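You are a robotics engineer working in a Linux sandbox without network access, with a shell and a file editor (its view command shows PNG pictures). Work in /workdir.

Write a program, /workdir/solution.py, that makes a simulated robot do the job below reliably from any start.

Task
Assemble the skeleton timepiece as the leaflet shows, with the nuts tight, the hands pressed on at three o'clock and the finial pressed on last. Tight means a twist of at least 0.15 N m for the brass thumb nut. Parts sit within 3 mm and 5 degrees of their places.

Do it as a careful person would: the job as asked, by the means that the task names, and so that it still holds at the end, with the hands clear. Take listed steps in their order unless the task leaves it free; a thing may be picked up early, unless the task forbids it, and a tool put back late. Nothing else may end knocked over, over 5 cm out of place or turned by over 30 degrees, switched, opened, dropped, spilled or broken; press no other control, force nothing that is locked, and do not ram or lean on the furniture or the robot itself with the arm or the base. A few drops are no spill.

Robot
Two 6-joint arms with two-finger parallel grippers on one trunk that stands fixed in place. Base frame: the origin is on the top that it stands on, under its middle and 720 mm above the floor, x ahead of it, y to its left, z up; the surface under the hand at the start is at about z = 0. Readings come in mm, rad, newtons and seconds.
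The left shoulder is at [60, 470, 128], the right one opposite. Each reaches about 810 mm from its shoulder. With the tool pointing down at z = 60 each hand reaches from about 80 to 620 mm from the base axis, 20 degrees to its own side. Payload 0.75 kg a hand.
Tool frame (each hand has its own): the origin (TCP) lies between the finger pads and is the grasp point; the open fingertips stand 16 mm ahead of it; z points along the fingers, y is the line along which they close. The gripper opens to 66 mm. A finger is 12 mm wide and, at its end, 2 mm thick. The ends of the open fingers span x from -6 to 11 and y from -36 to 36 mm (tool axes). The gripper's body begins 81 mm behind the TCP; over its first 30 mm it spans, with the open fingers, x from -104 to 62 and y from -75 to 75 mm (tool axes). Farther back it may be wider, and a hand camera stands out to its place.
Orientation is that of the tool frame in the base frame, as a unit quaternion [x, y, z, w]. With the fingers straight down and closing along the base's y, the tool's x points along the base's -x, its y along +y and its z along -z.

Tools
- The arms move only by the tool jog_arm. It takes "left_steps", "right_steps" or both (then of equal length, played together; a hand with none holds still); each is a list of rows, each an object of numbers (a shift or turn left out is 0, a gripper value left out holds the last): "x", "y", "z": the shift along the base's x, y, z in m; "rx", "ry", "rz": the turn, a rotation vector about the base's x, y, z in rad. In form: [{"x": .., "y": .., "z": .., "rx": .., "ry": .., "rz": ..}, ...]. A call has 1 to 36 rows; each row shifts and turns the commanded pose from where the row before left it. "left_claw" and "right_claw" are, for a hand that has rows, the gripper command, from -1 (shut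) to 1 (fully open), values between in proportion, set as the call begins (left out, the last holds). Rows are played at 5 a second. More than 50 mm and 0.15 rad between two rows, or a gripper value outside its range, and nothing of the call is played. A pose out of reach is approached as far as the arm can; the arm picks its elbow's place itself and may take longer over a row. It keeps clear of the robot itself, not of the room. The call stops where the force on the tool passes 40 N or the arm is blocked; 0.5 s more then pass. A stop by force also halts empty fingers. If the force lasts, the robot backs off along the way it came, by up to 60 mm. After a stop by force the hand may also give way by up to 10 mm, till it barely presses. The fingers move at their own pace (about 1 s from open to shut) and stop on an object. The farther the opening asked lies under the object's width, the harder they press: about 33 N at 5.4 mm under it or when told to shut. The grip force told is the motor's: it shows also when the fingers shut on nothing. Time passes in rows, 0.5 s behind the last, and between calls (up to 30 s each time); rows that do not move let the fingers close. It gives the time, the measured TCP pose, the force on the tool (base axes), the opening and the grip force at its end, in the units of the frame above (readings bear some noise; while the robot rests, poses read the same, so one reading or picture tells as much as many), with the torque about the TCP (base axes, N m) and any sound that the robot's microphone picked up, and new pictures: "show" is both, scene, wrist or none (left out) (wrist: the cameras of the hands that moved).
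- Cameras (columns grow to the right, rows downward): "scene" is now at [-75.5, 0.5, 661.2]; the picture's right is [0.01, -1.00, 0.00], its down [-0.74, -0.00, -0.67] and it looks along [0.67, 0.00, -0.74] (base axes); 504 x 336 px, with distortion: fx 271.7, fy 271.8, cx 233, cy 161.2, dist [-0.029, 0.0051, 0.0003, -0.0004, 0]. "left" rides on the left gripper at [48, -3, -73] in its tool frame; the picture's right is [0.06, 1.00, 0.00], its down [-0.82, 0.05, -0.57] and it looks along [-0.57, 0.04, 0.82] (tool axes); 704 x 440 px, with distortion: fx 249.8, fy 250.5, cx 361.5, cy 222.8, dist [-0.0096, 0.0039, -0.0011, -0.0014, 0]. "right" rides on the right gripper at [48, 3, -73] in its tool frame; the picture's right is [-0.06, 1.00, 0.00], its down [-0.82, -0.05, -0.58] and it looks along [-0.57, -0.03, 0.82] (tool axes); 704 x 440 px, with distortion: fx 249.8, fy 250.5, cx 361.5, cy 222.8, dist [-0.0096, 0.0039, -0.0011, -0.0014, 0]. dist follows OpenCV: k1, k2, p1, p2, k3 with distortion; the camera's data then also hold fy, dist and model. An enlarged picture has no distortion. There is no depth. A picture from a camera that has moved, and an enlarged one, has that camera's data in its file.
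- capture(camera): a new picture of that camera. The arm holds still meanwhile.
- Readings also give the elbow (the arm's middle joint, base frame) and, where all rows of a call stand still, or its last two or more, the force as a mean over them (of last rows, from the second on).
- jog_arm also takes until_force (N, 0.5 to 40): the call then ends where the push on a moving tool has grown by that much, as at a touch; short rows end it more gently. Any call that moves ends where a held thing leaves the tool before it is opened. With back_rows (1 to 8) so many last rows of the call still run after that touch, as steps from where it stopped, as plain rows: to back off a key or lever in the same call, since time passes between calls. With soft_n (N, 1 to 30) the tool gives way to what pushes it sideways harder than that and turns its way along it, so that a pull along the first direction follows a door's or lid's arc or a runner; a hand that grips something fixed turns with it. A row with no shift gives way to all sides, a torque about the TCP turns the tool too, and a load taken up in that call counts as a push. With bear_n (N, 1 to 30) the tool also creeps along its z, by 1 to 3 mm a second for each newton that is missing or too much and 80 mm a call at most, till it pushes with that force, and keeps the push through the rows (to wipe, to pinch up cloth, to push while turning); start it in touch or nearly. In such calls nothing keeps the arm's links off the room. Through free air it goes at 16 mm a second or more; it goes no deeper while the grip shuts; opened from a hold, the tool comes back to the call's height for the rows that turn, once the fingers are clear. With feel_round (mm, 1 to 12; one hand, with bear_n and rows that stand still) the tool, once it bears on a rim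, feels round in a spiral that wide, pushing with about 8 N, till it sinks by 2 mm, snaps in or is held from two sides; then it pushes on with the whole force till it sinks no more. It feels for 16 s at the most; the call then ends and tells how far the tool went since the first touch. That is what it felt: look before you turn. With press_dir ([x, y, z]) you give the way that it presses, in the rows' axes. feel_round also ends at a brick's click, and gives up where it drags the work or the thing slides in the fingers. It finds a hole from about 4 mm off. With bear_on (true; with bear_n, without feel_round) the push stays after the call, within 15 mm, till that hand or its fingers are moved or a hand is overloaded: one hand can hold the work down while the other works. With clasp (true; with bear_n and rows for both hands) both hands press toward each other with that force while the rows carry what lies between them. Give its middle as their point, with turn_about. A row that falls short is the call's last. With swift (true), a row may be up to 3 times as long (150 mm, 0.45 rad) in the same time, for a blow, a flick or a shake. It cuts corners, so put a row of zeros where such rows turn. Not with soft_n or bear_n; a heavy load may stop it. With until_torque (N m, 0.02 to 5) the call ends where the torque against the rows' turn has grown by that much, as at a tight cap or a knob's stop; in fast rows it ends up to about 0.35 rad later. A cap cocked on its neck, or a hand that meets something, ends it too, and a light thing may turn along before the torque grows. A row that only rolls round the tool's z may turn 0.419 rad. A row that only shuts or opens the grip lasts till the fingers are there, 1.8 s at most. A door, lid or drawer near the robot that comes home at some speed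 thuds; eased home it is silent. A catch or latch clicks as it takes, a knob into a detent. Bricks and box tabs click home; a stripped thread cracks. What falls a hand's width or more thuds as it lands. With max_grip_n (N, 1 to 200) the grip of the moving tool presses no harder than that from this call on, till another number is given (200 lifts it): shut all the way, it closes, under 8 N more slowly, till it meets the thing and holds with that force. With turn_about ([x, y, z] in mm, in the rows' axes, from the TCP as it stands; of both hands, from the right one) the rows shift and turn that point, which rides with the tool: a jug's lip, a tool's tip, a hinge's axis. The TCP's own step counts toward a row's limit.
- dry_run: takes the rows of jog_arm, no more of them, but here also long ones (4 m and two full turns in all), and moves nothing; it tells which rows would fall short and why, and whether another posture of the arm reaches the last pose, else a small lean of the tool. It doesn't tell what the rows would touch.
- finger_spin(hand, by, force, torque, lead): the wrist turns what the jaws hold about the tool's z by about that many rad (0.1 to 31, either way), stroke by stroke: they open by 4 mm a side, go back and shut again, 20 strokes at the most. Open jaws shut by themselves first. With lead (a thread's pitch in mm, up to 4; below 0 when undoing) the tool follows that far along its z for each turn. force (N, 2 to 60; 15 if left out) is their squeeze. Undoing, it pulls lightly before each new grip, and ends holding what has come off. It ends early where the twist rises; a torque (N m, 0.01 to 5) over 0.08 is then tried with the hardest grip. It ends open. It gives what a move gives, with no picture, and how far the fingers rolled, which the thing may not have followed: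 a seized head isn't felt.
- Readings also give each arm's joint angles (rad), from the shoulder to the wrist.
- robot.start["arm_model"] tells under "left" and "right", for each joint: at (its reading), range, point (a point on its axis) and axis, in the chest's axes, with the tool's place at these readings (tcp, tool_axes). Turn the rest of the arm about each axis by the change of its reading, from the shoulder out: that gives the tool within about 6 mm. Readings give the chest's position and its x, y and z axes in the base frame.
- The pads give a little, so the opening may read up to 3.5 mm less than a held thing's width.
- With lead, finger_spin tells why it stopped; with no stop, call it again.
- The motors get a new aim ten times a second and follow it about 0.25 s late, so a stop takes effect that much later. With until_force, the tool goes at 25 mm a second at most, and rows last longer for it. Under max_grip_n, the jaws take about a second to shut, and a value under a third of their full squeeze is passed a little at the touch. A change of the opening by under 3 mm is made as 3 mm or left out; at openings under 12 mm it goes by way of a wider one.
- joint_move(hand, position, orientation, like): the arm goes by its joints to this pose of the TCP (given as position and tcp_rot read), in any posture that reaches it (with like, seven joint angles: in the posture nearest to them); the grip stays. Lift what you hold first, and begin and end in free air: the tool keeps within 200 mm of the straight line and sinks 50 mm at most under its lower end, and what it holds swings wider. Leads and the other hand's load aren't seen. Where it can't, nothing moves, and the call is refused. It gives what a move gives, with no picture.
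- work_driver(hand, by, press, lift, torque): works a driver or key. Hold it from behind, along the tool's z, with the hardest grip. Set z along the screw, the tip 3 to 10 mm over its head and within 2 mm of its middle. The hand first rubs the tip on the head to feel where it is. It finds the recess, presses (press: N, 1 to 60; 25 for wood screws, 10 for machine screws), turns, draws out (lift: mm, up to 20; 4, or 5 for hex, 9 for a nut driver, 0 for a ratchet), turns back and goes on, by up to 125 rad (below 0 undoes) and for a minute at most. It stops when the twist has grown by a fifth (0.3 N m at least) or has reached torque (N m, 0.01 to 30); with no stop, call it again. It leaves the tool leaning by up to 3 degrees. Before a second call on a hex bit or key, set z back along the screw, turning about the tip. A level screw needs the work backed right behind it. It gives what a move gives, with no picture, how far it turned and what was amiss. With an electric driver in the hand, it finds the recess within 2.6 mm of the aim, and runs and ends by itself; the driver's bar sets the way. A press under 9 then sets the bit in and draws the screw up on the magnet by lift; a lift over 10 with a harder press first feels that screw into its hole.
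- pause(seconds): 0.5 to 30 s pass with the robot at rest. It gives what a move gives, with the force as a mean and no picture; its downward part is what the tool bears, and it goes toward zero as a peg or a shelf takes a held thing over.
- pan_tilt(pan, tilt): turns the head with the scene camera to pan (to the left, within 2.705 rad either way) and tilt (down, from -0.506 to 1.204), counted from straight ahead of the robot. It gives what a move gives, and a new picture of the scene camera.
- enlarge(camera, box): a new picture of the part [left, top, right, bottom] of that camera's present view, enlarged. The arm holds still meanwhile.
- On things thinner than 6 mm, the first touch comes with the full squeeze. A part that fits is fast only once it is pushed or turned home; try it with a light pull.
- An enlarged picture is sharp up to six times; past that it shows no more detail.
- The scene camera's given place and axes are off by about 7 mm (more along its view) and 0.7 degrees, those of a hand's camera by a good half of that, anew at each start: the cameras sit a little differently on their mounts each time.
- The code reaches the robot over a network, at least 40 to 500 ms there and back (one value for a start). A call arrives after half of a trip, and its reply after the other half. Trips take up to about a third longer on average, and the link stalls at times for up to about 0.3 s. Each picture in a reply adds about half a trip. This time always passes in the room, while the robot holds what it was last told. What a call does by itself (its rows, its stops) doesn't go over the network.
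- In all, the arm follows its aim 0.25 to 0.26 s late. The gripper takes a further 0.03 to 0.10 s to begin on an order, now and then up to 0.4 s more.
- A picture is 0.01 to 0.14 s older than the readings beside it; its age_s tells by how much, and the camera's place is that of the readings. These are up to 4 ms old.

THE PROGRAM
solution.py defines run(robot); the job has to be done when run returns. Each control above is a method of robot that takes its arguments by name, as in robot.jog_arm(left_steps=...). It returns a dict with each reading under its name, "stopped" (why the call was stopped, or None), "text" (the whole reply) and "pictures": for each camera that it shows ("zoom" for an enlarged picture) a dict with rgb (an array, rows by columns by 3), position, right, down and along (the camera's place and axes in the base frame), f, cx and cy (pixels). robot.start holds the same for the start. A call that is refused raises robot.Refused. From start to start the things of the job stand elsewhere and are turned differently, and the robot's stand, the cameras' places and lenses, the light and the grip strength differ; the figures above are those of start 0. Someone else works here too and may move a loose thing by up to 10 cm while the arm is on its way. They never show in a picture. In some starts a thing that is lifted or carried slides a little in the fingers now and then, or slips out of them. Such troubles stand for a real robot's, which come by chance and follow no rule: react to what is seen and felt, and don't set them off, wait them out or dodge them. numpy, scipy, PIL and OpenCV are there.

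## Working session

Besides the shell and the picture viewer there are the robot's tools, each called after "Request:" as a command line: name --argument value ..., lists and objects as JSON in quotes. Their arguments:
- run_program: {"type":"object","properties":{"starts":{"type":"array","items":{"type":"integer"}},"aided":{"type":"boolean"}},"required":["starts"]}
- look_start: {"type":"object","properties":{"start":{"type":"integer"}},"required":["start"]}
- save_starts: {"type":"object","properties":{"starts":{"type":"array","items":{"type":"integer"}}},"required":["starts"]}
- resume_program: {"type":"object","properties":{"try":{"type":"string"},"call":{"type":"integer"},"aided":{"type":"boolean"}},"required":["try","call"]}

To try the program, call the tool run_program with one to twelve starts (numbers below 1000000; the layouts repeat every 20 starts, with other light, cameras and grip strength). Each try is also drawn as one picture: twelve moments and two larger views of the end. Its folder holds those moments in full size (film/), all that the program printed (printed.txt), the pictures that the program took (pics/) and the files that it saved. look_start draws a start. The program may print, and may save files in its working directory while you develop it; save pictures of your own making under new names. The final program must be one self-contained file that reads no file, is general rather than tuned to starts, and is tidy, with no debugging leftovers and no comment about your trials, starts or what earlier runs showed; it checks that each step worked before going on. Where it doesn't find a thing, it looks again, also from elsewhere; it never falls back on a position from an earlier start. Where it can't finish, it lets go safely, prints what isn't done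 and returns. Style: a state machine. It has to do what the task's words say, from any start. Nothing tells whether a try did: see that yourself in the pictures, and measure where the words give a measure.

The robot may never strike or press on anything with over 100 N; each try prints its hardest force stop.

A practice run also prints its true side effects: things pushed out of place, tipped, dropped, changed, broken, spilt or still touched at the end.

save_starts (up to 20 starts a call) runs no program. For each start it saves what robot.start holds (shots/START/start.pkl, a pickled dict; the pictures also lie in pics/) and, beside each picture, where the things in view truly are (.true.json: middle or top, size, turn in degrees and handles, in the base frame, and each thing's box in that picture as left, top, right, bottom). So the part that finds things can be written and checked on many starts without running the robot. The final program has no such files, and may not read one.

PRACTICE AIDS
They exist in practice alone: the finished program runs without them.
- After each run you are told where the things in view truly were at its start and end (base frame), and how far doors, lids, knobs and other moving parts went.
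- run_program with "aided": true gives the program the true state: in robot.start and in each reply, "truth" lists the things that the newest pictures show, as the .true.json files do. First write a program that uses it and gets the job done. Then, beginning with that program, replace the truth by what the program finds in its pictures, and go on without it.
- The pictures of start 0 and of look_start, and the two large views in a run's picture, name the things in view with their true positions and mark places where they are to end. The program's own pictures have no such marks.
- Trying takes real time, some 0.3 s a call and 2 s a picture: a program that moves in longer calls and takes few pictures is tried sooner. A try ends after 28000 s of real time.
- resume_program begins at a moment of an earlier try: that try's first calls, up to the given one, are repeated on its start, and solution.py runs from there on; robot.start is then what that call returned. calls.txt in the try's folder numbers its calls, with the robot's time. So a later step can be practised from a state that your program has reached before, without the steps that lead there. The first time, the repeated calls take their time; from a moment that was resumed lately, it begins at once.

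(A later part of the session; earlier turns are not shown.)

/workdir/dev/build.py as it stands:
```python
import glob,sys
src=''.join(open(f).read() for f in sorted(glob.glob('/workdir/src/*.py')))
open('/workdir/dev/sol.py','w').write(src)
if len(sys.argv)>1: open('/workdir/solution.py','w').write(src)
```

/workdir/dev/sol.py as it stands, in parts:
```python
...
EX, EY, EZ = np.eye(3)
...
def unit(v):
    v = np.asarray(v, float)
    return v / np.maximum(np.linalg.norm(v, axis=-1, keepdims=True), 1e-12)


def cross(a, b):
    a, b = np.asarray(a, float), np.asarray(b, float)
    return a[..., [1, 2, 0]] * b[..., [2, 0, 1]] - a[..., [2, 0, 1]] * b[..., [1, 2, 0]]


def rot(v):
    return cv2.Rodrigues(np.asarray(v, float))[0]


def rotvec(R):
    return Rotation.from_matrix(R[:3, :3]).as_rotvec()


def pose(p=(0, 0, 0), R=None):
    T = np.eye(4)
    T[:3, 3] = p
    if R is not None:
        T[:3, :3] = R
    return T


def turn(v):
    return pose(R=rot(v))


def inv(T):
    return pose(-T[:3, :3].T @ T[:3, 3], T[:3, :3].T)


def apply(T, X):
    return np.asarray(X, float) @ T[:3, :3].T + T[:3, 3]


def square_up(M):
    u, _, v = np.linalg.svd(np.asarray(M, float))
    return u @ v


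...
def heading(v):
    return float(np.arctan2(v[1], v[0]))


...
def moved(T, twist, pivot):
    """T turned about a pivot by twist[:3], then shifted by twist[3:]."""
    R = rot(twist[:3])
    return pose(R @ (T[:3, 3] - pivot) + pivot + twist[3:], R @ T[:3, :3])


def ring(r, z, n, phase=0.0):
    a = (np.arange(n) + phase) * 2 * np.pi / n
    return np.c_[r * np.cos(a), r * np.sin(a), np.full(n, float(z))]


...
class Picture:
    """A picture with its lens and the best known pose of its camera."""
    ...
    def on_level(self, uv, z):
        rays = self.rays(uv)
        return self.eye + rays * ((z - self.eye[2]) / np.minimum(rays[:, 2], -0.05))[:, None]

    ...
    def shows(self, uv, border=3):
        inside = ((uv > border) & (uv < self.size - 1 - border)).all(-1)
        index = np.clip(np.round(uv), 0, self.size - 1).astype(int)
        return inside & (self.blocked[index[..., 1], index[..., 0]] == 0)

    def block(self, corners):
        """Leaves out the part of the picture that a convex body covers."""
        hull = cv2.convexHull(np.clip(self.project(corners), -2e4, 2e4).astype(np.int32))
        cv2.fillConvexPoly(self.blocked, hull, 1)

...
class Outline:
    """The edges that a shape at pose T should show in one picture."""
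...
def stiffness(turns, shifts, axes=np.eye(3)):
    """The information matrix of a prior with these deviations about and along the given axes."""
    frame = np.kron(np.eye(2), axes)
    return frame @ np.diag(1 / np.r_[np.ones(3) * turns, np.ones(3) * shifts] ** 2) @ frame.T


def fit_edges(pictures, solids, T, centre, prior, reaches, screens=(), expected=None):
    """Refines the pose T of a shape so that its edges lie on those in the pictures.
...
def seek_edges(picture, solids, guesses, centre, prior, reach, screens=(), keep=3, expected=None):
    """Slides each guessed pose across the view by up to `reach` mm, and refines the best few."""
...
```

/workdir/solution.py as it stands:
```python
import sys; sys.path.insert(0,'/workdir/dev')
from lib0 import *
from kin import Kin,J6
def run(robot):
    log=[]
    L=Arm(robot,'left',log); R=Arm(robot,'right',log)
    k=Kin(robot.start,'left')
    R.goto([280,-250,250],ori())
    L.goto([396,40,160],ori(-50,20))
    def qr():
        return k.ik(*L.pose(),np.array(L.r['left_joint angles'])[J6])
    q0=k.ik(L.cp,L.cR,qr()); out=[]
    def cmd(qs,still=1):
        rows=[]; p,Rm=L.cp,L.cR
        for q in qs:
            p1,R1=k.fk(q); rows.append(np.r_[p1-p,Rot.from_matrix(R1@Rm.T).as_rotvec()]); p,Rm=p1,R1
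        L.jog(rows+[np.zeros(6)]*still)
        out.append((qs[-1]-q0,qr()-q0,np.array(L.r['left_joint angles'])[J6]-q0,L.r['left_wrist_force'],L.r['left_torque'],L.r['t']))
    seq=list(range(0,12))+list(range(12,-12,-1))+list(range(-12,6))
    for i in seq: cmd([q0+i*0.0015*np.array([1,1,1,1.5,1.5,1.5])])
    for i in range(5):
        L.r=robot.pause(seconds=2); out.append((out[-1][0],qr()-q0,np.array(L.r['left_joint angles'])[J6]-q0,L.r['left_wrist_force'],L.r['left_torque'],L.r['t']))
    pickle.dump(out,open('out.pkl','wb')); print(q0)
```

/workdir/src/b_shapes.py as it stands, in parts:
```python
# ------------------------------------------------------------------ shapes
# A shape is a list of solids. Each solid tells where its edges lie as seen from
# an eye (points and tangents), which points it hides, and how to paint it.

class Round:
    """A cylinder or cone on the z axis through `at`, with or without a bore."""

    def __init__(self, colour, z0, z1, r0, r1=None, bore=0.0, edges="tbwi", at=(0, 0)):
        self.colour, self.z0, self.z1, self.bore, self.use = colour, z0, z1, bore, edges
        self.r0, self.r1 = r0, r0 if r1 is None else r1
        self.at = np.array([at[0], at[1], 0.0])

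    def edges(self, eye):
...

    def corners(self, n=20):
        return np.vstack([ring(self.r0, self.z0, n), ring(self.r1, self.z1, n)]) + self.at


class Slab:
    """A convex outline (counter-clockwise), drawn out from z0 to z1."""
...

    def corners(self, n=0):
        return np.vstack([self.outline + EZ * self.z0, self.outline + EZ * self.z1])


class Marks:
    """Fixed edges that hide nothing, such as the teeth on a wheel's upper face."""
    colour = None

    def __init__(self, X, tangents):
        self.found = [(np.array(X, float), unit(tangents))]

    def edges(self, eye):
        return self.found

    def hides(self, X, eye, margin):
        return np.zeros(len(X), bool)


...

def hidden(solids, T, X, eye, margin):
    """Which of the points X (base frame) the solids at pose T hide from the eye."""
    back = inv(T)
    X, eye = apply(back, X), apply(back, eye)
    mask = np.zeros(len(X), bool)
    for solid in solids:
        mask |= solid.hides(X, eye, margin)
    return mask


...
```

View /workdir/view/m.png

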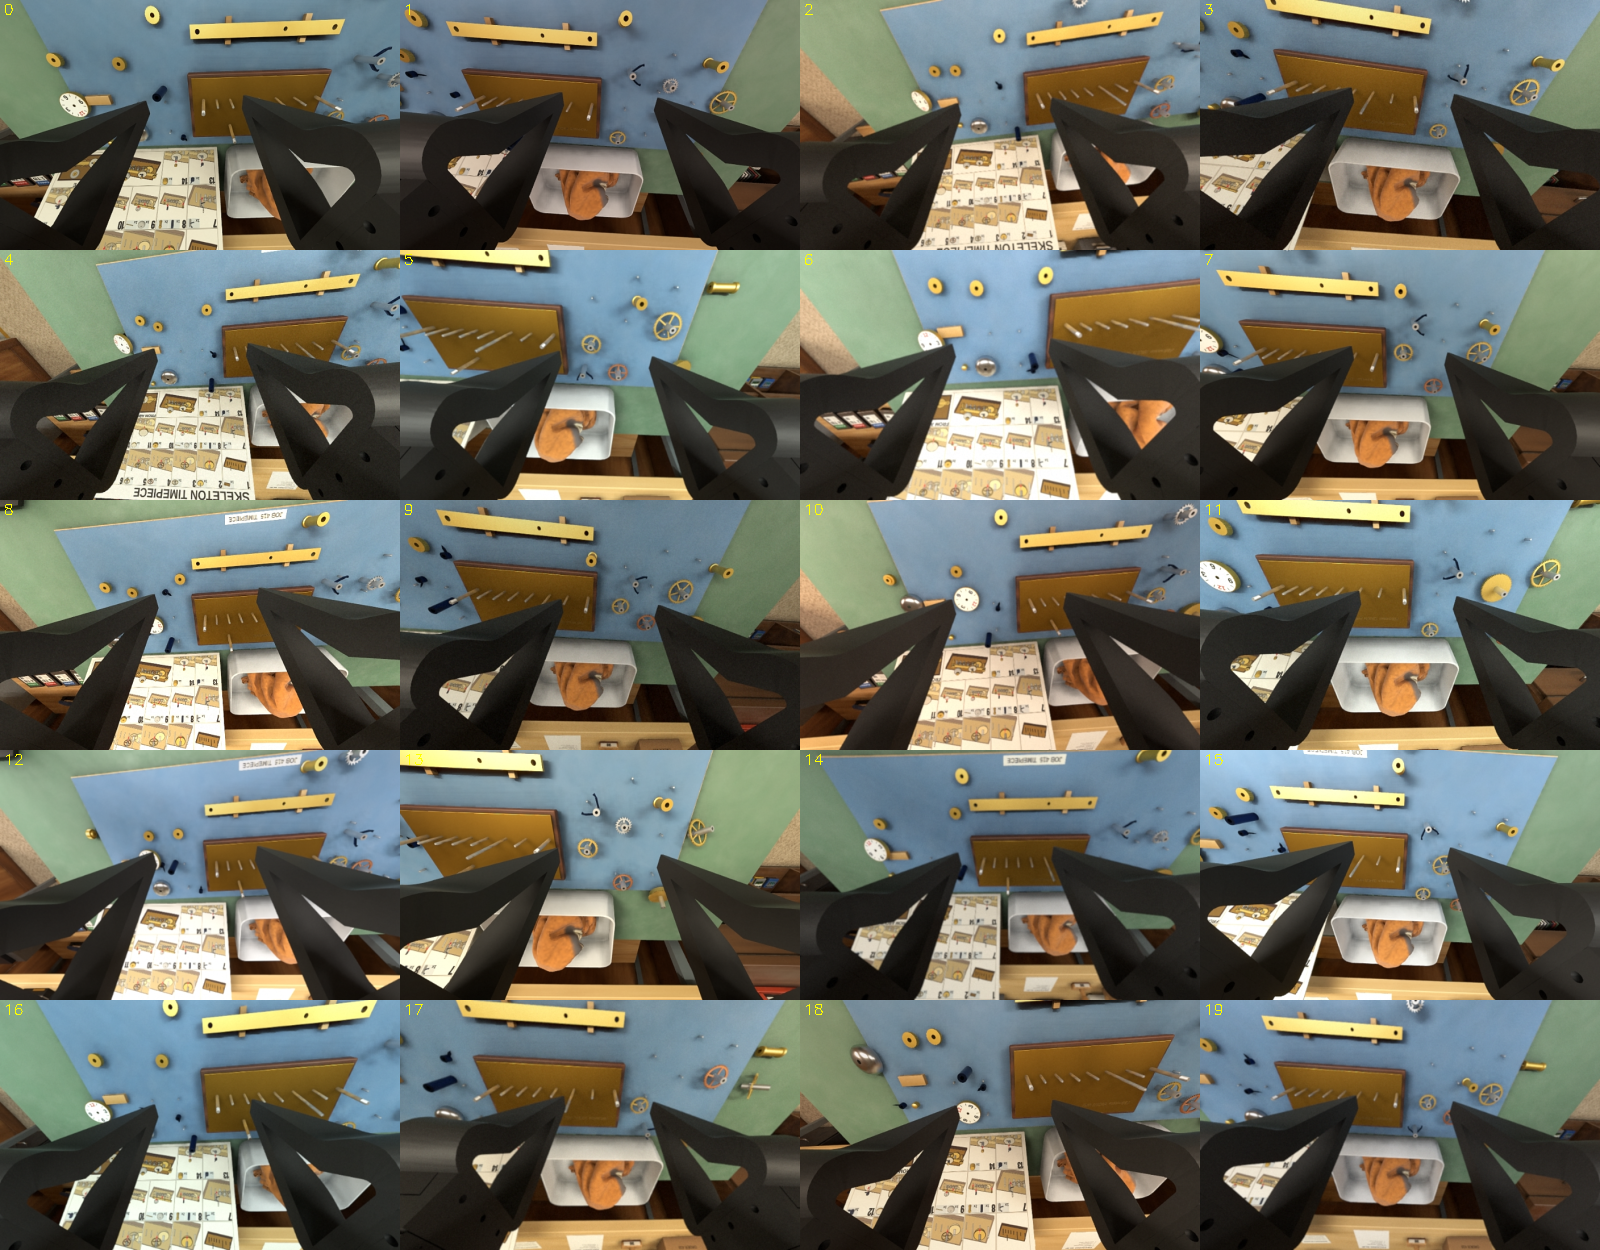

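```bash
cd /workdir/src; python - <<'EOF'
s=open('b_shapes.py').read()
a=s.index('class Marks:'); b=s.index('def hidden(')
s=s[:a]+'''class Lines:
    """Straight edges, each given by its two ends and a count of points. They hide nothing."""

    def __init__(self, lines):
        self.found = [(np.linspace(A, B, n), np.tile(unit(np.subtract(B, A)), (n, 1))) for A, B, n in lines]

    def edges(self, eye):
        return self.found

    def hides(self, X, eye, margin):
        return np.zeros(len(X), bool)


def rectangle(half_x, half_y):
    return [(half_x, -half_y), (half_x, half_y), (-half_x, half_y), (-half_x, -half_y)]


'''+s[b:]
s=s.replace('''# A shape is a list of solids. Each solid tells where its edges lie as seen from
# an eye (points and tangents), which points it hides, and how to paint it.
''','''# A shape is a list of solids. Each solid tells where its edges lie as seen from
# an eye (points and tangents), which points it hides, and how far points are from it.
''')
s=s.replace('''    def corners(self, n=20):
        return np.vstack([ring(self.r0, self.z0, n), ring(self.r1, self.z1, n)]) + self.at
''','''    def distance(self, X):
        z = X[..., 2]
        r = np.interp(z, [self.z0, self.z1], [self.r0, self.r1])
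        return outside(np.hypot(X[..., 0] - self.at[0], X[..., 1] - self.at[1]) - r, z, self.z0, self.z1)

    def corners(self):
        return np.vstack([ring(self.r0, self.z0, 20), ring(self.r1, self.z1, 20)]) + self.at
''')
s=s.replace('''    def corners(self, n=0):
''','''    def distance(self, X):
        aside = (X @ self.normals.T - (self.normals * self.outline).sum(1)).max(-1)
        return outside(aside, X[..., 2], self.z0, self.z1)

    def corners(self):
''')
s=s.replace('''class Round:''','''BRASS, STEEL, DARK, WHITE = range(4)


def outside(aside, z, z0, z1):
    """Signed distance from a prism, given the distance from its outline."""
    beyond = np.maximum(z0 - z, z - z1)
    return np.hypot(np.maximum(aside, 0), np.maximum(beyond, 0)) + np.minimum(np.maximum(aside, beyond), 0)


class Round:''',1)
open('b_shapes.py','w').write(s)
EOF
cat > d_parts.py <<'EOF'
# ------------------------------------------------------------------- parts
# A part's frame has its origin in the middle of its foot and z up its bore.

class Kind:
    """A kind of part: its shape, and the bands (radius, from z, to z) where fingers may hold it."""

    def __init__(self, name, solids, bands=(), keyed=False, reversible=False):
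        self.name, self.solids, self.bands = name, solids, bands
        self.keyed, self.reversible = keyed, reversible
        self.corners = np.vstack([solid.corners() for solid in solids])
        self.height = self.corners[:, 2].max()
        self.centre = EZ * (self.height + self.corners[:, 2].min()) / 2
        self.radius = np.linalg.norm(self.corners - self.centre, axis=1).max()
        self.painted = [(solid, solid.corners()) for solid in solids if solid.colour is not None]


class Thing:
    """A part, or the plate, with its best known pose."""

    def __init__(self, kind, T):
        self.kind, self.T, self.mounted = kind, T, False

    @property
    def middle(self):
        return apply(self.T, self.kind.centre)


def arbor(z):
    """The steel tube of a wheel, split where its disc sits."""
    return [Round(STEEL, 0, z, 5.75, bore=2.5, edges="bwi"), Round(STEEL, z, 44, 5.75, bore=2.5, edges="twi")]


def wheel(name, colour, top, tips, roots, inner):
    disc = [Round(None, top - 2, top, tips, bore=inner, edges="tb"),
            Round(colour, top - 2, top, roots, bore=inner, edges="ti"),
            Round(STEEL, top - 9, top - 3, 7.5, edges="")]
    return Kind(name, arbor(top - 2) + disc, [(5.75, top, 44)])


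def pointer(name, half_width, shoulder, length):
    blade = [(5.5, -half_width), (shoulder, -half_width), (length, 0), (shoulder, half_width), (5.5, half_width)]
    return Kind(name, [Slab(DARK, 0, 1.5, blade, 1), Round(DARK, 0, 10, 6.2, bore=2.5)], [(6.2, 0, 10)], keyed=True)


def anchor_arms():
    pieces = [(5, -2.2), (16.4, 10.9), (15.4, 14.9), (3.3, -0.1)], [(16.4, 10.9), (19.6, 18.4), (15.4, 19.4), (15.4, 14.9)]
    pieces += tuple([(-x, y) for x, y in piece[::-1]] for piece in pieces)
    return [Slab(DARK, 27.9, 31.7, piece) for piece in pieces]


def disc_mark(z, r, at=(0, 0)):
    return Round(DARK, z - 0.1, z + 0.01, r, edges="t", at=at)


BARREL = Kind("mainspring barrel", [Round(BRASS, 0, 12, 25, bore=2.5, edges="bwi"), Round(BRASS, 12, 14, 28.8, edges=""),
                                    Round(None, 12, 14, 29.8, edges="tb"), arbor(14)[1]], [(5.75, 14, 44)])
CENTRE = wheel("center wheel", BRASS, 19, 26.8, 24.8, 22)
THIRD = wheel("third wheel", BRASS, 23, 22.8, 20.8, 18)
FOURTH = wheel("fourth wheel", BRASS, 27, 19.8, 17.8, 15)
ESCAPE = wheel("escape wheel", STEEL, 31, 14.2, 12.2, 10)
ANCHOR = Kind("pallet anchor", arbor(28) + anchor_arms(), [(5.75, 32, 44)], keyed=True)
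STEM = Kind("bell stem", [Round(DARK, 0, 50, 8, bore=3.5)], [(8, 0, 50)], reversible=True)
PILLAR = Kind("brass pillar", [Round(BRASS, 0, 4, 9, bore=3.5), Round(BRASS, 4, 41, 7, edges="w"),
                               Round(BRASS, 41, 45, 9, bore=3.5)], [(7, 5, 40)], reversible=True)
BELL = Kind("steel bell", [Round(None, 0, 8, 26, edges="bw"), Round(STEEL, 8, 14, 24, 22, edges=""),
                           Round(STEEL, 14, 19.9, 22, 10, edges=""), disc_mark(20, 3.7)], [(26, 0, 8)])
BRIDGE = Kind("bridge bar", [Slab(BRASS, 0, 8, rectangle(10, 124), 4), disc_mark(8, 3.5, (0, 112)),
                             disc_mark(8, 3.5, (0, -112)), disc_mark(8, 2.5, (0, 32))], [(10, 0, 8)], keyed=True)
NUT = Kind("brass thumb nut", [Round(BRASS, 0, 4, 7.5, bore=3.35), Round(BRASS, 4, 13, 11.5, bore=3.35),
                               Round(None, 4, 13, 11, bore=3.35, edges="t")], [(11.5, 4, 13)])
DIAL = Kind("clock face", [Round(None, 0, 4, 6, edges=""), Round(BRASS, 4, 13, 28),
                           Round(WHITE, 13, 13.4, 27.05, edges="t"), disc_mark(13.4, 2.96)], [(28, 4, 13)], keyed=True)
HOUR = pointer("hour hand", 2.5, 11.9, 16.9)
MINUTE = pointer("minute hand", 1.5, 18.2, 26.2)
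FINIAL = Kind("finial", [Round(BRASS, 0, 8, 6.5), Round(BRASS, 8, 10.9, 6.5, 5.7, edges="tw"),
                         Round(BRASS, 10.9, 13, 5.7, 2, edges="")], [(6.5, 0, 8)])

# The plate's frame has its origin in the middle of the brass sheet, on top. Its pins stand in a row along y.
ROW = -22
BELL_STUD = (38, -50)
STUDS = [(ROW, 118), (ROW, -106), BELL_STUD]
TALL_PIN = (ROW, 38)
STUD_TOP, PIN_TOP, TALL_PIN_TOP = 62.7, 40, 90
MAT, TABLE, PLATE_LEVEL = 10, 0, 36


def pin(at, top):
    return [Round(None, 0, top - 2, 2, edges="bw", at=at), Round(None, top - 2, top, 2, 0.9, edges="tw", at=at)]


def stud(at):
    return [Round(None, 0, 52, 3, edges="bw", at=at), Round(None, 52, STUD_TOP - 0.6, 3, edges="w", at=at),
            Round(None, STUD_TOP - 0.6, STUD_TOP, 3, 2.4, edges="t", at=at)]


PLATE_BODY = [Slab(BRASS, -22, -5, rectangle(72.2, 134.4), 8), Slab(BRASS, -1.4, 0, rectangle(65.05, 127.55), 4)]
PLATE_POSTS = sum([pin((ROW, y), PIN_TOP) for y in (75, 4, -26, -53, -80)] + [stud(at) for at in STUDS],
                  pin(TALL_PIN, TALL_PIN_TOP))
PLATE = Kind("plate", PLATE_BODY + PLATE_POSTS, keyed=True)


EOF
cat > e_search.py <<'EOF'
# ----------------------------------------------------------- finding things

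def ramp(x, zero, one):
    return np.clip((x - zero) / (one - zero), 0, 1)


def mat_colour(picture):
    """The colour of the blue mat in a picture, or None if too little of it shows."""
    rgb = picture.rgb[::4, ::4].reshape(-1, 3).astype(float)
    blue = (rgb[:, 2] > 1.25 * rgb[:, 0]) & (rgb[:, 2] > 0.95 * rgb[:, 1]) & (rgb[:, 1] > 45)
    return np.median(rgb[blue], axis=0) if blue.mean() > 0.04 else None


class Tints:
    """How much each pixel looks like brass, steel, something dark and something white (0 to 1)."""

    def __init__(self, picture, mat, shrink=1.0):
        self.picture, self.shrink = picture, shrink
        small = cv2.resize(picture.rgb.astype(np.float32), None, fx=shrink, fy=shrink, interpolation=cv2.INTER_AREA)
        self.seen = cv2.resize(picture.blocked, small.shape[1::-1], interpolation=cv2.INTER_NEAREST) == 0
        r, g, b = np.moveaxis(np.log((cv2.GaussianBlur(small, (0, 0), 0.6) + 6) / (mat + 6)), 2, 0)
        red, blue = r - g, b - g
        dark = ramp(g, -0.75, -1.1)
        warm = ramp(red, 0.08, 0.2) * (1 - dark)
        yellow = ramp(blue, -0.5, -0.7)
        self.share = np.dstack([warm * yellow, warm * (1 - yellow), dark, warm * ramp(g, 0.2, 0.4) * ramp(blue, -0.8, -0.6)])
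        self.share = (self.share * self.seen[..., None]).astype(np.float32)
        self.any = np.maximum(warm, dark) * self.seen
        worth = self.share + 0.4 * self.any[..., None] - np.array([0.7, 0.45, 0.7, 0.7])
        self.worth = (worth * self.seen[..., None]).astype(np.float32)

    def project(self, X):
        return (self.picture.project(X) + 0.5) * self.shrink - 0.5

    def stamp(self, kind, T):
        """A painting of a part at pose T, and the pixel where its corner lies."""
        eye = apply(inv(T), self.picture.eye)
        box = np.clip(self.project(apply(T, kind.corners)), -400, 1100)
        corner = np.floor(box.min(0)).astype(int)
        image = np.zeros(tuple((np.ceil(box.max(0)).astype(int) - corner + 1)[::-1]) + (4,), np.float32)

        def pixels(X):
            return np.round((np.clip(self.project(apply(T, X)), -400, 1100) - corner) * 8).astype(np.int32)

        for solid, corners in sorted(kind.painted, key=lambda item: -abs(eye[2] - (item[0].z0 + item[0].z1) / 2)):
            outlines = [cv2.convexHull(pixels(corners))]
            if solid.bore:
                outlines.append(pixels(ring(solid.bore, solid.z1 if eye[2] > solid.z0 else solid.z0, 16)))
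            cv2.fillPoly(image, outlines, tuple(np.eye(4)[solid.colour]), shift=3)
            if 0 < solid.bore < 5:
                cv2.fillConvexPoly(image, outlines[1], (0, 0.3, 0.7, 0), shift=3)
        return image, corner

    def match(self, kind, T, reach):
        """Slides a part's painting by up to `reach` mm; gives the area that it explains (mm2) and its pose."""
        picture, middle = self.picture, apply(T, kind.centre)
        scale = picture.scale(middle) * self.shrink
        stamp, corner = self.stamp(kind, T)
        n = int(np.ceil(reach * scale))
        shift = np.float32([[1, 0, n - corner[0]], [0, 1, n - corner[1]]])
        window = cv2.warpAffine(self.worth, shift, (stamp.shape[1] + 2 * n, stamp.shape[0] + 2 * n), flags=cv2.INTER_NEAREST)
        _, best, _, place = cv2.minMaxLoc(cv2.matchTemplate(window, stamp, cv2.TM_CCORR))
        point = picture.on_level(picture.project(middle) + (np.array(place) - n) / self.shrink, middle[2])[0]
        return best / scale ** 2, pose(point - middle) @ T

    def blobs(self, level):
        """Patches that are neither mat nor table: (point on the level, area in mm2, share of each tint)."""
        mask = cv2.morphologyEx((self.any > 0.5).astype(np.uint8), cv2.MORPH_CLOSE, np.ones((3, 3), np.uint8))
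        count, labels, stats, centres = cv2.connectedComponentsWithStats(mask)
        found = []
        for i in range(1, count):
            point = self.picture.on_level((centres[i] + 0.5) / self.shrink - 0.5, level)[0]
            area = stats[i, cv2.CC_STAT_AREA] / (self.picture.scale(point) * self.shrink) ** 2
            found.append((point, area, self.share[labels == i].mean(0)))
        return found


EOF
cat > f_arm.py <<'EOF'
# -------------------------------------------------------------------- arms

class Mishap(Exception):
    """A step went wrong in a way that can be tried again."""


JOINTS = [0, 1, 3, 4, 5, 6]
OPEN = 66
TIP = np.array([2.5, 0, 16])


def tool_axes(bearing, lean):
    """The fingers point down, leaning out along a bearing; the camera is on the side behind that bearing."""
    return rot(EZ * bearing) @ rot(EY * (np.pi - lean))


def finger_section(back, opening, side):
    """The four corners of a finger, so far back from its tip (tool frame)."""
    near, far = 7.4 + 0.2 * back + 0.9 * max(back - 52, 0), -2.4 - 0.35 * back
    inner, outer = opening / 2 + 0.1 * back, opening / 2 + 1.6 + 0.46 * back
    return np.array([[x, side * y, TIP[2] - back] for x in (near, far) for y in (inner, outer)])


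def finger_edges(opening):
    lines = []
    for side in (-1, 1):
        tip, back = finger_section(0, opening, side), finger_section(30, opening, side)
        for A, B, n in (tip[1], back[1], 16), (tip[2], back[2], 14), (tip[0], tip[2], 10):
            lines.append((A + 0.06 * (B - A), A + 0.94 * (B - A), n))
    return [Lines(lines)]


class Arm:
    """One arm: its kinematics, its joints' friction, its gripper and its camera.

    Joint angles are those that the motors read; poses are true ones, as far as `errors`
    (six joint offsets and a small turn of the camera) is known.
    """

    def __init__(self, robot, side):
        self.robot, self.side = robot, side
        start, model = robot.start, robot.start["arm_model"][side]
        points = np.array(model["point"])[JOINTS]
        upper = points[2] - points[1]
        self.shoulder = points[1] + start["chest position"]
        self.links = np.linalg.norm([upper, points[4] - points[2], model["tcp"] - points[4]], axis=1)
        self.sign = np.sign(model["axis"][0][2])
        self.knee = np.arctan2(cross(model["axis"][1], EZ) @ upper, upper[2]) - model["at"][1]
        self.range = np.array(model["range"])[JOINTS]
        self.range[2, 0], self.range[3], self.range[4, 0] = self.knee + 0.25, (-1.9, 1.9), 0.2
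        self.errors = np.zeros(9)
        self.note(start)
        self.aim, self.slack = self.q.copy(), np.zeros(6)
        self.play = np.array([5, 10, 2.5, 2.5, 1.5, 3.5]) / 1000
        self.told_mount = inv(self.forward(self.q)) @ self.told_camera(start["pictures"][side])
        self.mount = self.told_mount
        self.wide = Picture(start["pictures"][side], self.camera())
        self.mat = np.array([85.0, 120.0, 150.0])

    # Kinematics

    def forward(self, q):
        waist = rot(EZ * self.sign * q[0])
        upper, fore = waist @ rot(EY * (q[1] + self.knee)), waist @ rot(EY * (q[1] + q[2]))
        hand = fore @ rot(EZ * self.sign * q[3]) @ rot(EY * q[4]) @ rot(EZ * self.sign * q[5])
        return pose(self.shoulder + np.c_[upper[:, 2], fore[:, 2], hand[:, 2]] @ self.links, hand)

    def inverse(self, T):
        """Joint angles for a pose or an array of poses; out of reach, the arm is stretched."""
        R, (a, b, c) = T[..., :3, :3], self.links
        x, y, z = np.moveaxis(T[..., :3, 3] - c * R[..., 2] - self.shoulder, -1, 0)
        waist = np.arctan2(y, x)
        bend = np.arccos(np.clip((x * x + y * y + z * z - a * a - b * b) / (2 * a * b), -1, 1))
        upper = np.arctan2(np.hypot(x, y), z) - np.arctan2(b * np.sin(bend), a + b * np.cos(bend))
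        M = Rotation.from_euler("ZY", np.stack([waist, upper + bend], -1)).inv().as_matrix() @ R
        return np.stack([self.sign * waist, upper - self.knee, bend + self.knee,
                         self.sign * np.arctan2(M[..., 1, 2], M[..., 0, 2]), np.arccos(np.clip(M[..., 2, 2], -1, 1)),
                         self.sign * np.arctan2(M[..., 2, 1], -M[..., 2, 0])], -1)

    def joints(self, T):
        return self.inverse(T) - self.errors[:6]

    def leeway(self, T):
        """How far the joints are from their limits at a pose (negative: out of reach)."""
        q = self.joints(T)
        return np.minimum(q - self.range[:, 0], self.range[:, 1] - q).min(-1)

    def tool(self, q=None):
        return self.forward((self.q if q is None else q) + self.errors[:6])

    def camera(self, errors=None):
        errors = self.errors if errors is None else errors
        return self.forward(self.q + errors[:6]) @ moved(self.mount, np.r_[errors[6:], 0, 0, 0], TIP)

    def bearing(self, point):
        return heading(point - self.shoulder)

    # Moving

    def note(self, reply):
        side = self.side
        self.q = self.inverse(pose(reply[side + "_position"], Rotation.from_quat(reply[side + "_tcp_rot"]).as_matrix()))
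        self.opening = reply[side + "_grip_width"]
        self.force, self.torque = np.array(reply[side + "_wrist_force"]), np.array(reply[side + "_torque"])
        self.stopped, self.text = reply["stopped"], reply["text"]

    def command(self, aims, opening=None, **options):
        """Sends the motors' aim through these joint angles."""
        rows, before = [], self.forward(self.aim)
        for aim in aims:
            after = self.forward(aim)
            step = np.r_[(after[:3, 3] - before[:3, 3]) / 1000, rotvec(after[:3, :3] @ before[:3, :3].T)]
            n = int(max(np.linalg.norm(step[:3]) / 0.049, np.linalg.norm(step[3:]) / 0.149)) + 1
            rows += [dict(zip(("x", "y", "z", "rx", "ry", "rz"), map(float, step / n)))] * n
            before = after
        if opening is not None:
            options[self.side + "_claw"] = float(np.clip(2 * opening / OPEN - 1, -1, 1))
        self.aim = aims[-1]
        for first in range(0, len(rows), 36):
            self.note(self.robot.jog_arm(**{self.side + "_steps": rows[first:first + 36]}, **options))
            if self.stopped:
                self.lose_aim()
                break

    def lose_aim(self):
        """After the robot has moved its aim by itself, takes it to be where the arm is."""
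        self.aim, self.slack = self.q.copy(), np.zeros(6)

    def follow(self, path, opening=None, **options):
        """Moves the joints through a path. A joint that turns back is first led across its friction."""
        aims, aim, q = [], self.aim, self.q
        for goal in path:
            step = goal - q
            step[(np.abs(step) < 0.001) & (step * self.slack <= 0)] = 0
            slack = np.where(step == 0, self.slack, np.sign(step) * self.play)
            aim, q, self.slack = aim + step + slack - self.slack, q + step, slack
            aims.append(aim)
        self.command(aims, opening, **options)

    def line(self, start, end, pace=45):
        """Joint angles along a straight move, `pace` mm or less to a row."""
        shift, twist = end[:3, 3] - start[:3, 3], rotvec(end[:3, :3] @ start[:3, :3].T)
        n = int(max(np.linalg.norm(shift) / pace, np.linalg.norm(twist) / 0.13)) + 1
        poses = np.array([pose(start[:3, 3] + s * shift, rot(s * twist) @ start[:3, :3]) for s in np.arange(1, n + 1) / n])
        if self.leeway(poses).min() < -0.12:
            raise Mishap("the way is out of reach")
        return list(self.joints(poses))

    def arc(self, start, end):
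        """Joint angles along an even move of all joints."""
        coarse = np.array([self.forward(q) for q in np.linspace(start, end, 9)])
        length = np.linalg.norm(np.diff(coarse[:, :3, 3], axis=0), axis=1).max() * 8
        twist = max(np.linalg.norm(rotvec(B[:3, :3] @ A[:3, :3].T)) for A, B in zip(coarse, coarse[1:])) * 8
        return list(np.linspace(start, end, int(max(length / 46, twist / 0.14)) + 2)[1:])

    def glide(self, T, pace=45, opening=None):
        self.follow(self.line(self.tool(), T, pace), opening)

    def settle(self, T, tolerance=1.5, tries=3):
        """Corrects the tool's pose till the readings put it near enough."""
        for _ in range(tries):
            error = inv(T) @ self.tool()
            if np.linalg.norm(error[:3, 3]) < tolerance and np.linalg.norm(rotvec(error)) < tolerance / 80:
                break
            self.glide(T)

    def set_fingers(self, opening, **options):
        self.command([self.aim], opening, **options)

    def gauge_friction(self):
        """Rocks all joints to and fro, and takes their friction from how far they trail."""
        here, lags = self.aim, []
        for way in (1, -1, 1, -1):
            self.command([here - way * 0.03] * 2 + [here - way * 0.015, here])
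            lags.append(way * (here - self.q))
        self.play = np.clip(np.mean(lags, axis=0), 0.001, 0.025)
        self.slack = -self.play

    # Seeing

    @staticmethod
    def told_camera(data):
        return pose(data["position"], square_up(np.c_[data["right"], data["down"], data["along"]]))

    def picture(self, X=None, masked=True):
        """A new picture: the whole view, or an enlargement that takes in the points X."""
        if X is None:
            data = self.robot.capture(camera=self.side)["pictures"][self.side]
        else:
            data = self.robot.enlarge(camera=self.side, box=self.box(X))["pictures"]["zoom"]
        self.q = self.inverse(self.told_camera(data) @ inv(self.told_mount))
        picture = Picture(data, self.camera())
        if masked:
            self.mask_fingers(picture)
        if X is None:
            mat = mat_colour(picture)
            self.mat = self.mat if mat is None else mat
        return picture

    def box(self, X):
        self.wide.camera, size = self.camera(), self.wide.size
        uv = np.clip(self.wide.project(X), 0, size)
        span = np.ceil(size * np.clip((np.ptp(uv, axis=0) / size).max(), 1 / 6, 1)).astype(int)
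        corner = np.clip((uv.min(0) + uv.max(0) - span) / 2, 0, size - span).astype(int)
        return [int(v) for v in np.r_[corner, corner + span]]

    def mask_fingers(self, picture):
        for side in (-1, 1):
            for backs in (-0.6, 50), (50, 72):
                sections = np.vstack([finger_section(back, self.opening - 0.8, side) for back in backs])
                sections += [[0.7, 0, 0], [0.7, 1.2 * side, 0], [-0.7, 0, 0], [-0.7, 1.2 * side, 0]] * 2
                picture.block(apply(self.tool(), sections))

    def find_mount(self):
        """Finds where the camera truly sits, from the fingertips' outline at two openings."""
        views = []
        for opening in (24, OPEN):
            self.set_fingers(opening)
            span = TIP + [[x, y, 0] for x in (-28, 22) for y in (-self.opening / 2 - 22, self.opening / 2 + 22)]
            views.append((self.picture(apply(self.tool(), span), masked=False), self.opening))
        tool, prior = self.tool(), stiffness(0.001, 8)
        toward = unit(apply(tool, TIP) - self.camera()[:3, 3])
        guesses = [pose(toward * depth) @ tool for depth in np.arange(-12, 12.1, 1.5)]
        fits = [seek_edges(picture, finger_edges(opening), guesses, TIP, prior, 12) for picture, opening in views]
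        if min(fit.support for fit in fits) < 0.5:
            raise Mishap("the fingertips were not made out")
        weights = [fit.information[3:, 3:] for fit in fits]
        tip = np.linalg.solve(sum(weights), sum(w @ fit.pivot for w, fit in zip(weights, fits)))
        self.mount = pose(TIP - apply(inv(tool), tip)) @ self.mount

    def viewpoint(self, point, distance, bearing, lean):
        """The tool's pose from which the camera sees a point in the free part of its view."""
        R = tool_axes(bearing, lean)
        return pose(point - R @ (self.mount[:3, 3] + distance * np.array([-0.17, 0, 0.985])), R)


EOF
cat > g_plate.py <<'EOF'
# ------------------------------------------------- the plate and calibration

PLATE_MARKS = PLATE_BODY[1:] + PLATE_POSTS


def seek_plate(picture, mat):
    """Looks for the plate anywhere in a wide picture; gives its fit or None."""
    tints = Tints(picture, mat, 0.4)
    blobs = [(area, point) for point, area, share in tints.blobs(PLATE_LEVEL) if area > 8000 and share[BRASS] > 0.4]
    for _, point in sorted(blobs, key=lambda blob: np.linalg.norm(blob[1] - picture.eye))[:3]:
        T = pose(point)
        for reach, step in (60, 0.12), (20, 0.03):
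            T = max((tints.match(PLATE, T @ turn(EZ * k * step), reach) for k in range(-4, 5)), key=lambda m: m[0])[1]
        scale = picture.scale(point)
        fit = fit_edges([picture], PLATE_BODY[:1], T, np.zeros(3), stiffness(0.05, 15), np.array([14, 14, 10, 7, 5, 3]) * scale + 1)
        fit = fit_edges([picture], PLATE_BODY + PLATE_POSTS, fit.T, np.zeros(3), stiffness(0.03, 8), (4, 3, 3, 2))
        if fit.support > 0.4:
            return fit
    return None


class Calibration:
    """Learns the arms' errors and the plate's place from views of the plate (a Kalman filter)."""

    def __init__(self, arms):
        self.arms = arms
        self.x = np.zeros(3 + 9 * len(arms))
        self.P = np.diag(np.r_[500, 500, 1, np.tile([0.03] * 6 + [0.007] * 3, len(arms))] ** 2)

    @staticmethod
    def plate_at(x):
        return pose([x[0], x[1], PLATE_LEVEL], rot(EZ * x[2]))

    def forget_plate(self):
        self.P[:3], self.P[:, :3] = 0, 0
        self.P[:3, :3] = np.diag([500.0, 500, 1]) ** 2

    def share(self, arm):
        first = 3 + 9 * self.arms.index(arm)
        return slice(first, first + 9)

    def learn(self, arm, fit):
        """Takes in a fit of the plate in the arm's latest picture; gives the plate's pose."""
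        seen, pivot, own = inv(arm.camera()) @ fit.T, apply(inv(fit.T), fit.pivot), self.share(arm)

        def misfit(x):
            T, plate = arm.camera(x[own]) @ seen, self.plate_at(x)
            return np.r_[rotvec(T[:3, :3] @ plate[:3, :3].T), apply(T, pivot) - apply(plate, pivot)]

        x = self.x
        for _ in range(4):
            r = misfit(x)
            H = np.stack([(misfit(x + 1e-5 * e) - r) / 1e-5 for e in np.eye(len(x))], 1)
            jitter = H[:, own][:, :6] * [0.002, 0.002, 0.002, 0.004, 0.003, 0.008]
            noise = 2 * np.linalg.inv(fit.information + stiffness(1, 300)) + jitter @ jitter.T
            gain = self.P @ H.T @ np.linalg.inv(H @ self.P @ H.T + noise)
            x = self.x - gain @ (r + H @ (self.x - x))
        self.x, self.P = x, self.P - gain @ H @ self.P
        for each in self.arms:
            each.errors = x[self.share(each)]
        return self.plate_at(x)


EOF
cd ..; python dev/build.py; cd dev; cat > t1.py <<'EOF'
from sol import *
import pickle,time
np.set_printoptions(suppress=True,linewidth=170,precision=2)
class R: pass
ims=[]
for s in range(20):
    r=R(); r.start=pickle.load(open(f'../shots/{s}/start.pkl','rb'))
    for side in('left','right'):
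        a=Arm(r,side); d=r.start['pictures'][side]
        dq=a.q-np.array(r.start[side+'_joint angles'])[JOINTS]
        pic=Picture(d,a.camera()); a.mount=pose([0,0,0])@a.mount
        toward=unit(apply(a.tool(),TIP)-pic.eye); G=[pose(toward*x)@a.tool() for x in np.arange(-12,12.1,3)]
        f=seek_edges(pic,finger_edges(a.opening),G,TIP,stiffness(.001,8),12); dm=TIP-apply(inv(a.tool()),f.pivot); a.mount=pose(dm)@a.mount
        pic=Picture(d,a.camera()); a.mask_fingers(pic); mat=mat_colour(pic); t=time.time(); fit=seek_plate(pic,mat)
        print(s,side,abs(dq*1e3).max().round(1),dm,round(f.support,2),mat,d['f'],None if fit is None else (fit.T[:3,3],np.degrees(rotvec(fit.T)),round(fit.support,2)),round(time.time()-t,2))
        if s<6:
            im=d['rgb'][:,:,::-1].copy(); im[pic.blocked>0]=im[pic.blocked>0]//2+np.uint8([0,0,90])
            if fit:
                for p in Outline(pic,PLATE.solids,fit.T).uv: im[int(round(p[1])),int(round(p[0]))]=(255,0,255)
            ims.append(cv2.resize(im,(528,330)))
cv2.imwrite('../view/m.png',np.vstack([np.hstack(ims[i:i+3]) for i in range(0,9,3)]))
EOF
python t1.py | sed 's/array//g'
```

```text
0 left 1.7 [ 5.78 -3.17 -2.57] 0.9 [ 97. 125. 142.] 249.8 None 0.51
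0 right 2.5 [-2.    7.36 -1.04] 0.9 [102. 129. 144.] 249.8 None 0.02
1 left 1.3 [-2.62 -3.54 -4.  ] 0.9 [100. 119. 137.] 249.8 (([434.24,   9.62,  25.81]), ([ 1.52,  0.64, -0.61]), 0.41) 0.36
1 right 2.6 [  8.41  -0.92 -11.09] 0.9 [115. 138. 152.] 249.8 (([223.85,   2.35,  33.61]), ([0.12, 0.72, 2.04]), 0.58) 0.29
2 left 2.5 [ 8.76 -3.34 -6.13] 0.87 [119. 149. 163.] 249.8 (([224.4 ,  -7.51,  26.18]), ([0.68, 0.55, 2.39]), 0.77) 0.34
2 right 2.4 [ 2.43  1.26 -3.44] 0.9 [126. 150. 165.] 249.8 None 0.18
3 left 2.2 [-7.63  2.74  1.15] 0.88 [108. 130. 146.] 249.8 (([424.86,   1.31,  35.66]), ([ 1.4 , -0.04, -3.06]), 0.45) 0.35
3 right 1.6 [ 1.56 -0.39 -1.34] 0.9 [111. 134. 147.] 249.8 None 0.02
4 left 3.0 [-0.52  1.71 -1.4 ] 0.73 [120. 153. 174.] 249.8 None 0.25
4 right 1.9 [-0.3   3.3  -5.77] 0.9 [122. 154. 174.] 249.8 (([408.88, -30.27,  56.8 ]), ([-0.18, -2.54,  2.01]), 0.47) 0.41
5 left 1.9 [ 3.99  0.27 -3.42] 0.9 [120. 157. 183.] 249.8 None 0.41
5 right 2.0 [-2.89  4.4  -0.52] 0.71 [115. 153. 178.] 249.8 None 0.02
6 left 1.3 [ 0.13  2.86 -1.65] 0.92 [148. 181. 205.] 249.8 None 0.37
6 right 1.7 [-5.57  3.3  -2.5 ] 0.84 [140. 174. 202.] 249.8 None 0.24
7 left 3.1 [-0.5   3.84 -0.86] 0.72 [118. 144. 159.] 249.8 (([419.88,  -0.22,  29.73]), ([-0.93, -1.52,  0.68]), 0.59) 0.31
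7 right 1.5 [-3.68  2.17  1.51] 0.78 [106. 136. 152.] 249.8 None 0.03
8 left 2.4 [-8.33 -1.41  5.89] 0.9 [109. 139. 159.] 249.8 None 0.35
8 right 2.6 [-6.77 -2.06  2.29] 0.78 [130. 161. 178.] 249.8 None 0.03
9 left 1.2 [ 0.42 -2.36  0.24] 0.87 [ 97. 120. 134.] 249.8 (([220.42,  -9.65,  32.21]), ([-0.78,  0.69, -2.03]), 0.44) 0.25
9 right 2.3 [ 0.97  0.76 -6.63] 0.88 [129. 159. 176.] 249.8 None 0.03
10 left 0.8 [ 2.33 -1.14 -6.71] 0.91 [105. 125. 142.] 249.8 (([225.77,  -7.08,  35.46]), ([-0.11, -0.06, -2.04]), 0.74) 0.39
10 right 1.9 [-6.88 -2.63  9.83] 0.61 [119. 139. 155.] 249.8 None 0.03
11 left 1.8 [-2.5  -2.19 -3.11] 0.84 [124. 160. 183.] 249.8 None 0.24
11 right 1.2 [-1.44 -0.43 -2.25] 0.91 [122. 156. 178.] 249.8 None 0.43
12 left 0.6 [-2.02 -1.37  2.59] 0.8 [136. 171. 205.] 249.8 (([395.92,  47.14,  30.09]), ([-2.08,  1.95,  1.67]), 0.51) 0.38
12 right 1.4 [-2.39  0.    5.47] 0.89 [125. 155. 182.] 249.8 None 0.02
13 left 1.2 [-2.46 -3.19  5.58] 0.86 [130. 159. 172.] 249.8 None 0.45
13 right 1.3 [-1.4  -1.14  3.29] 0.87 [124. 155. 172.] 249.8 None 0.05
14 left 2.5 [-0.42 -4.17 -5.03] 0.79 [100. 127. 151.] 249.8 None 0.71
14 right 2.8 [ 0.55 -0.01 -2.14] 0.73 [ 99. 125. 147.] 249.8 None 0.06
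15 left 1.8 [-3.33  4.45 -2.7 ] 0.71 [142. 175. 202.] 249.8 (([430.42,  57.13,  38.78]), ([ 1.9 , -3.19,  0.22]), 0.86) 0.27
15 right 1.2 [ 1.27  2.18 -4.15] 0.88 [130. 158. 182.] 249.8 None 0.01
16 left 1.1 [-3.33 -2.2   2.59] 0.77 [113. 141. 158.] 249.8 (([216.42, -23.92,  27.98]), ([-0.19,  0.68,  0.4 ]), 0.5) 0.54
16 right 1.0 [ 1.61  2.27 -0.33] 0.84 [111. 151. 179.] 249.8 (([220.01,  13.3 ,  20.17]), ([-1.2 ,  0.51,  1.9 ]), 0.63) 0.65
17 left 2.8 [ 4.61 -2.69 -8.81] 0.86 [111. 137. 152.] 249.8 (([220.98, -12.86,  31.5 ]), ([-0.08,  0.71, -0.04]), 0.78) 0.7
17 right 1.4 [-0.28  0.18  2.28] 0.88 [ 98. 126. 138.] 249.8 (([408.71,  -0.93,  27.73]), ([-0.71, -1.42,  4.88]), 0.53) 0.46
18 left 1.2 [4.18 2.99 2.75] 0.67 [118. 139. 152.] 249.8 None 0.22
18 right 2.8 [ 2.81  1.49 -0.76] 0.87 [108. 129. 141.] 249.8 (([366.7 ,  -8.26,  30.69]), ([ 0.02, -0.02, -1.34]), 0.45) 0.23
19 left 1.9 [ 0.48  1.55 -0.82] 0.92 [112. 141. 166.] 249.8 (([427.4 ,   3.17,  28.64]), ([-0.96, -0.47, -1.27]), 0.44) 0.72
19 right 1.3 [ 0.07  0.28 -0.14] 0.87 [ 87. 115. 138.] 249.8 (([232.76,  13.6 ,  31.96]), ([-0.13,  0.15, -4.89]), 0.54) 0.5
```

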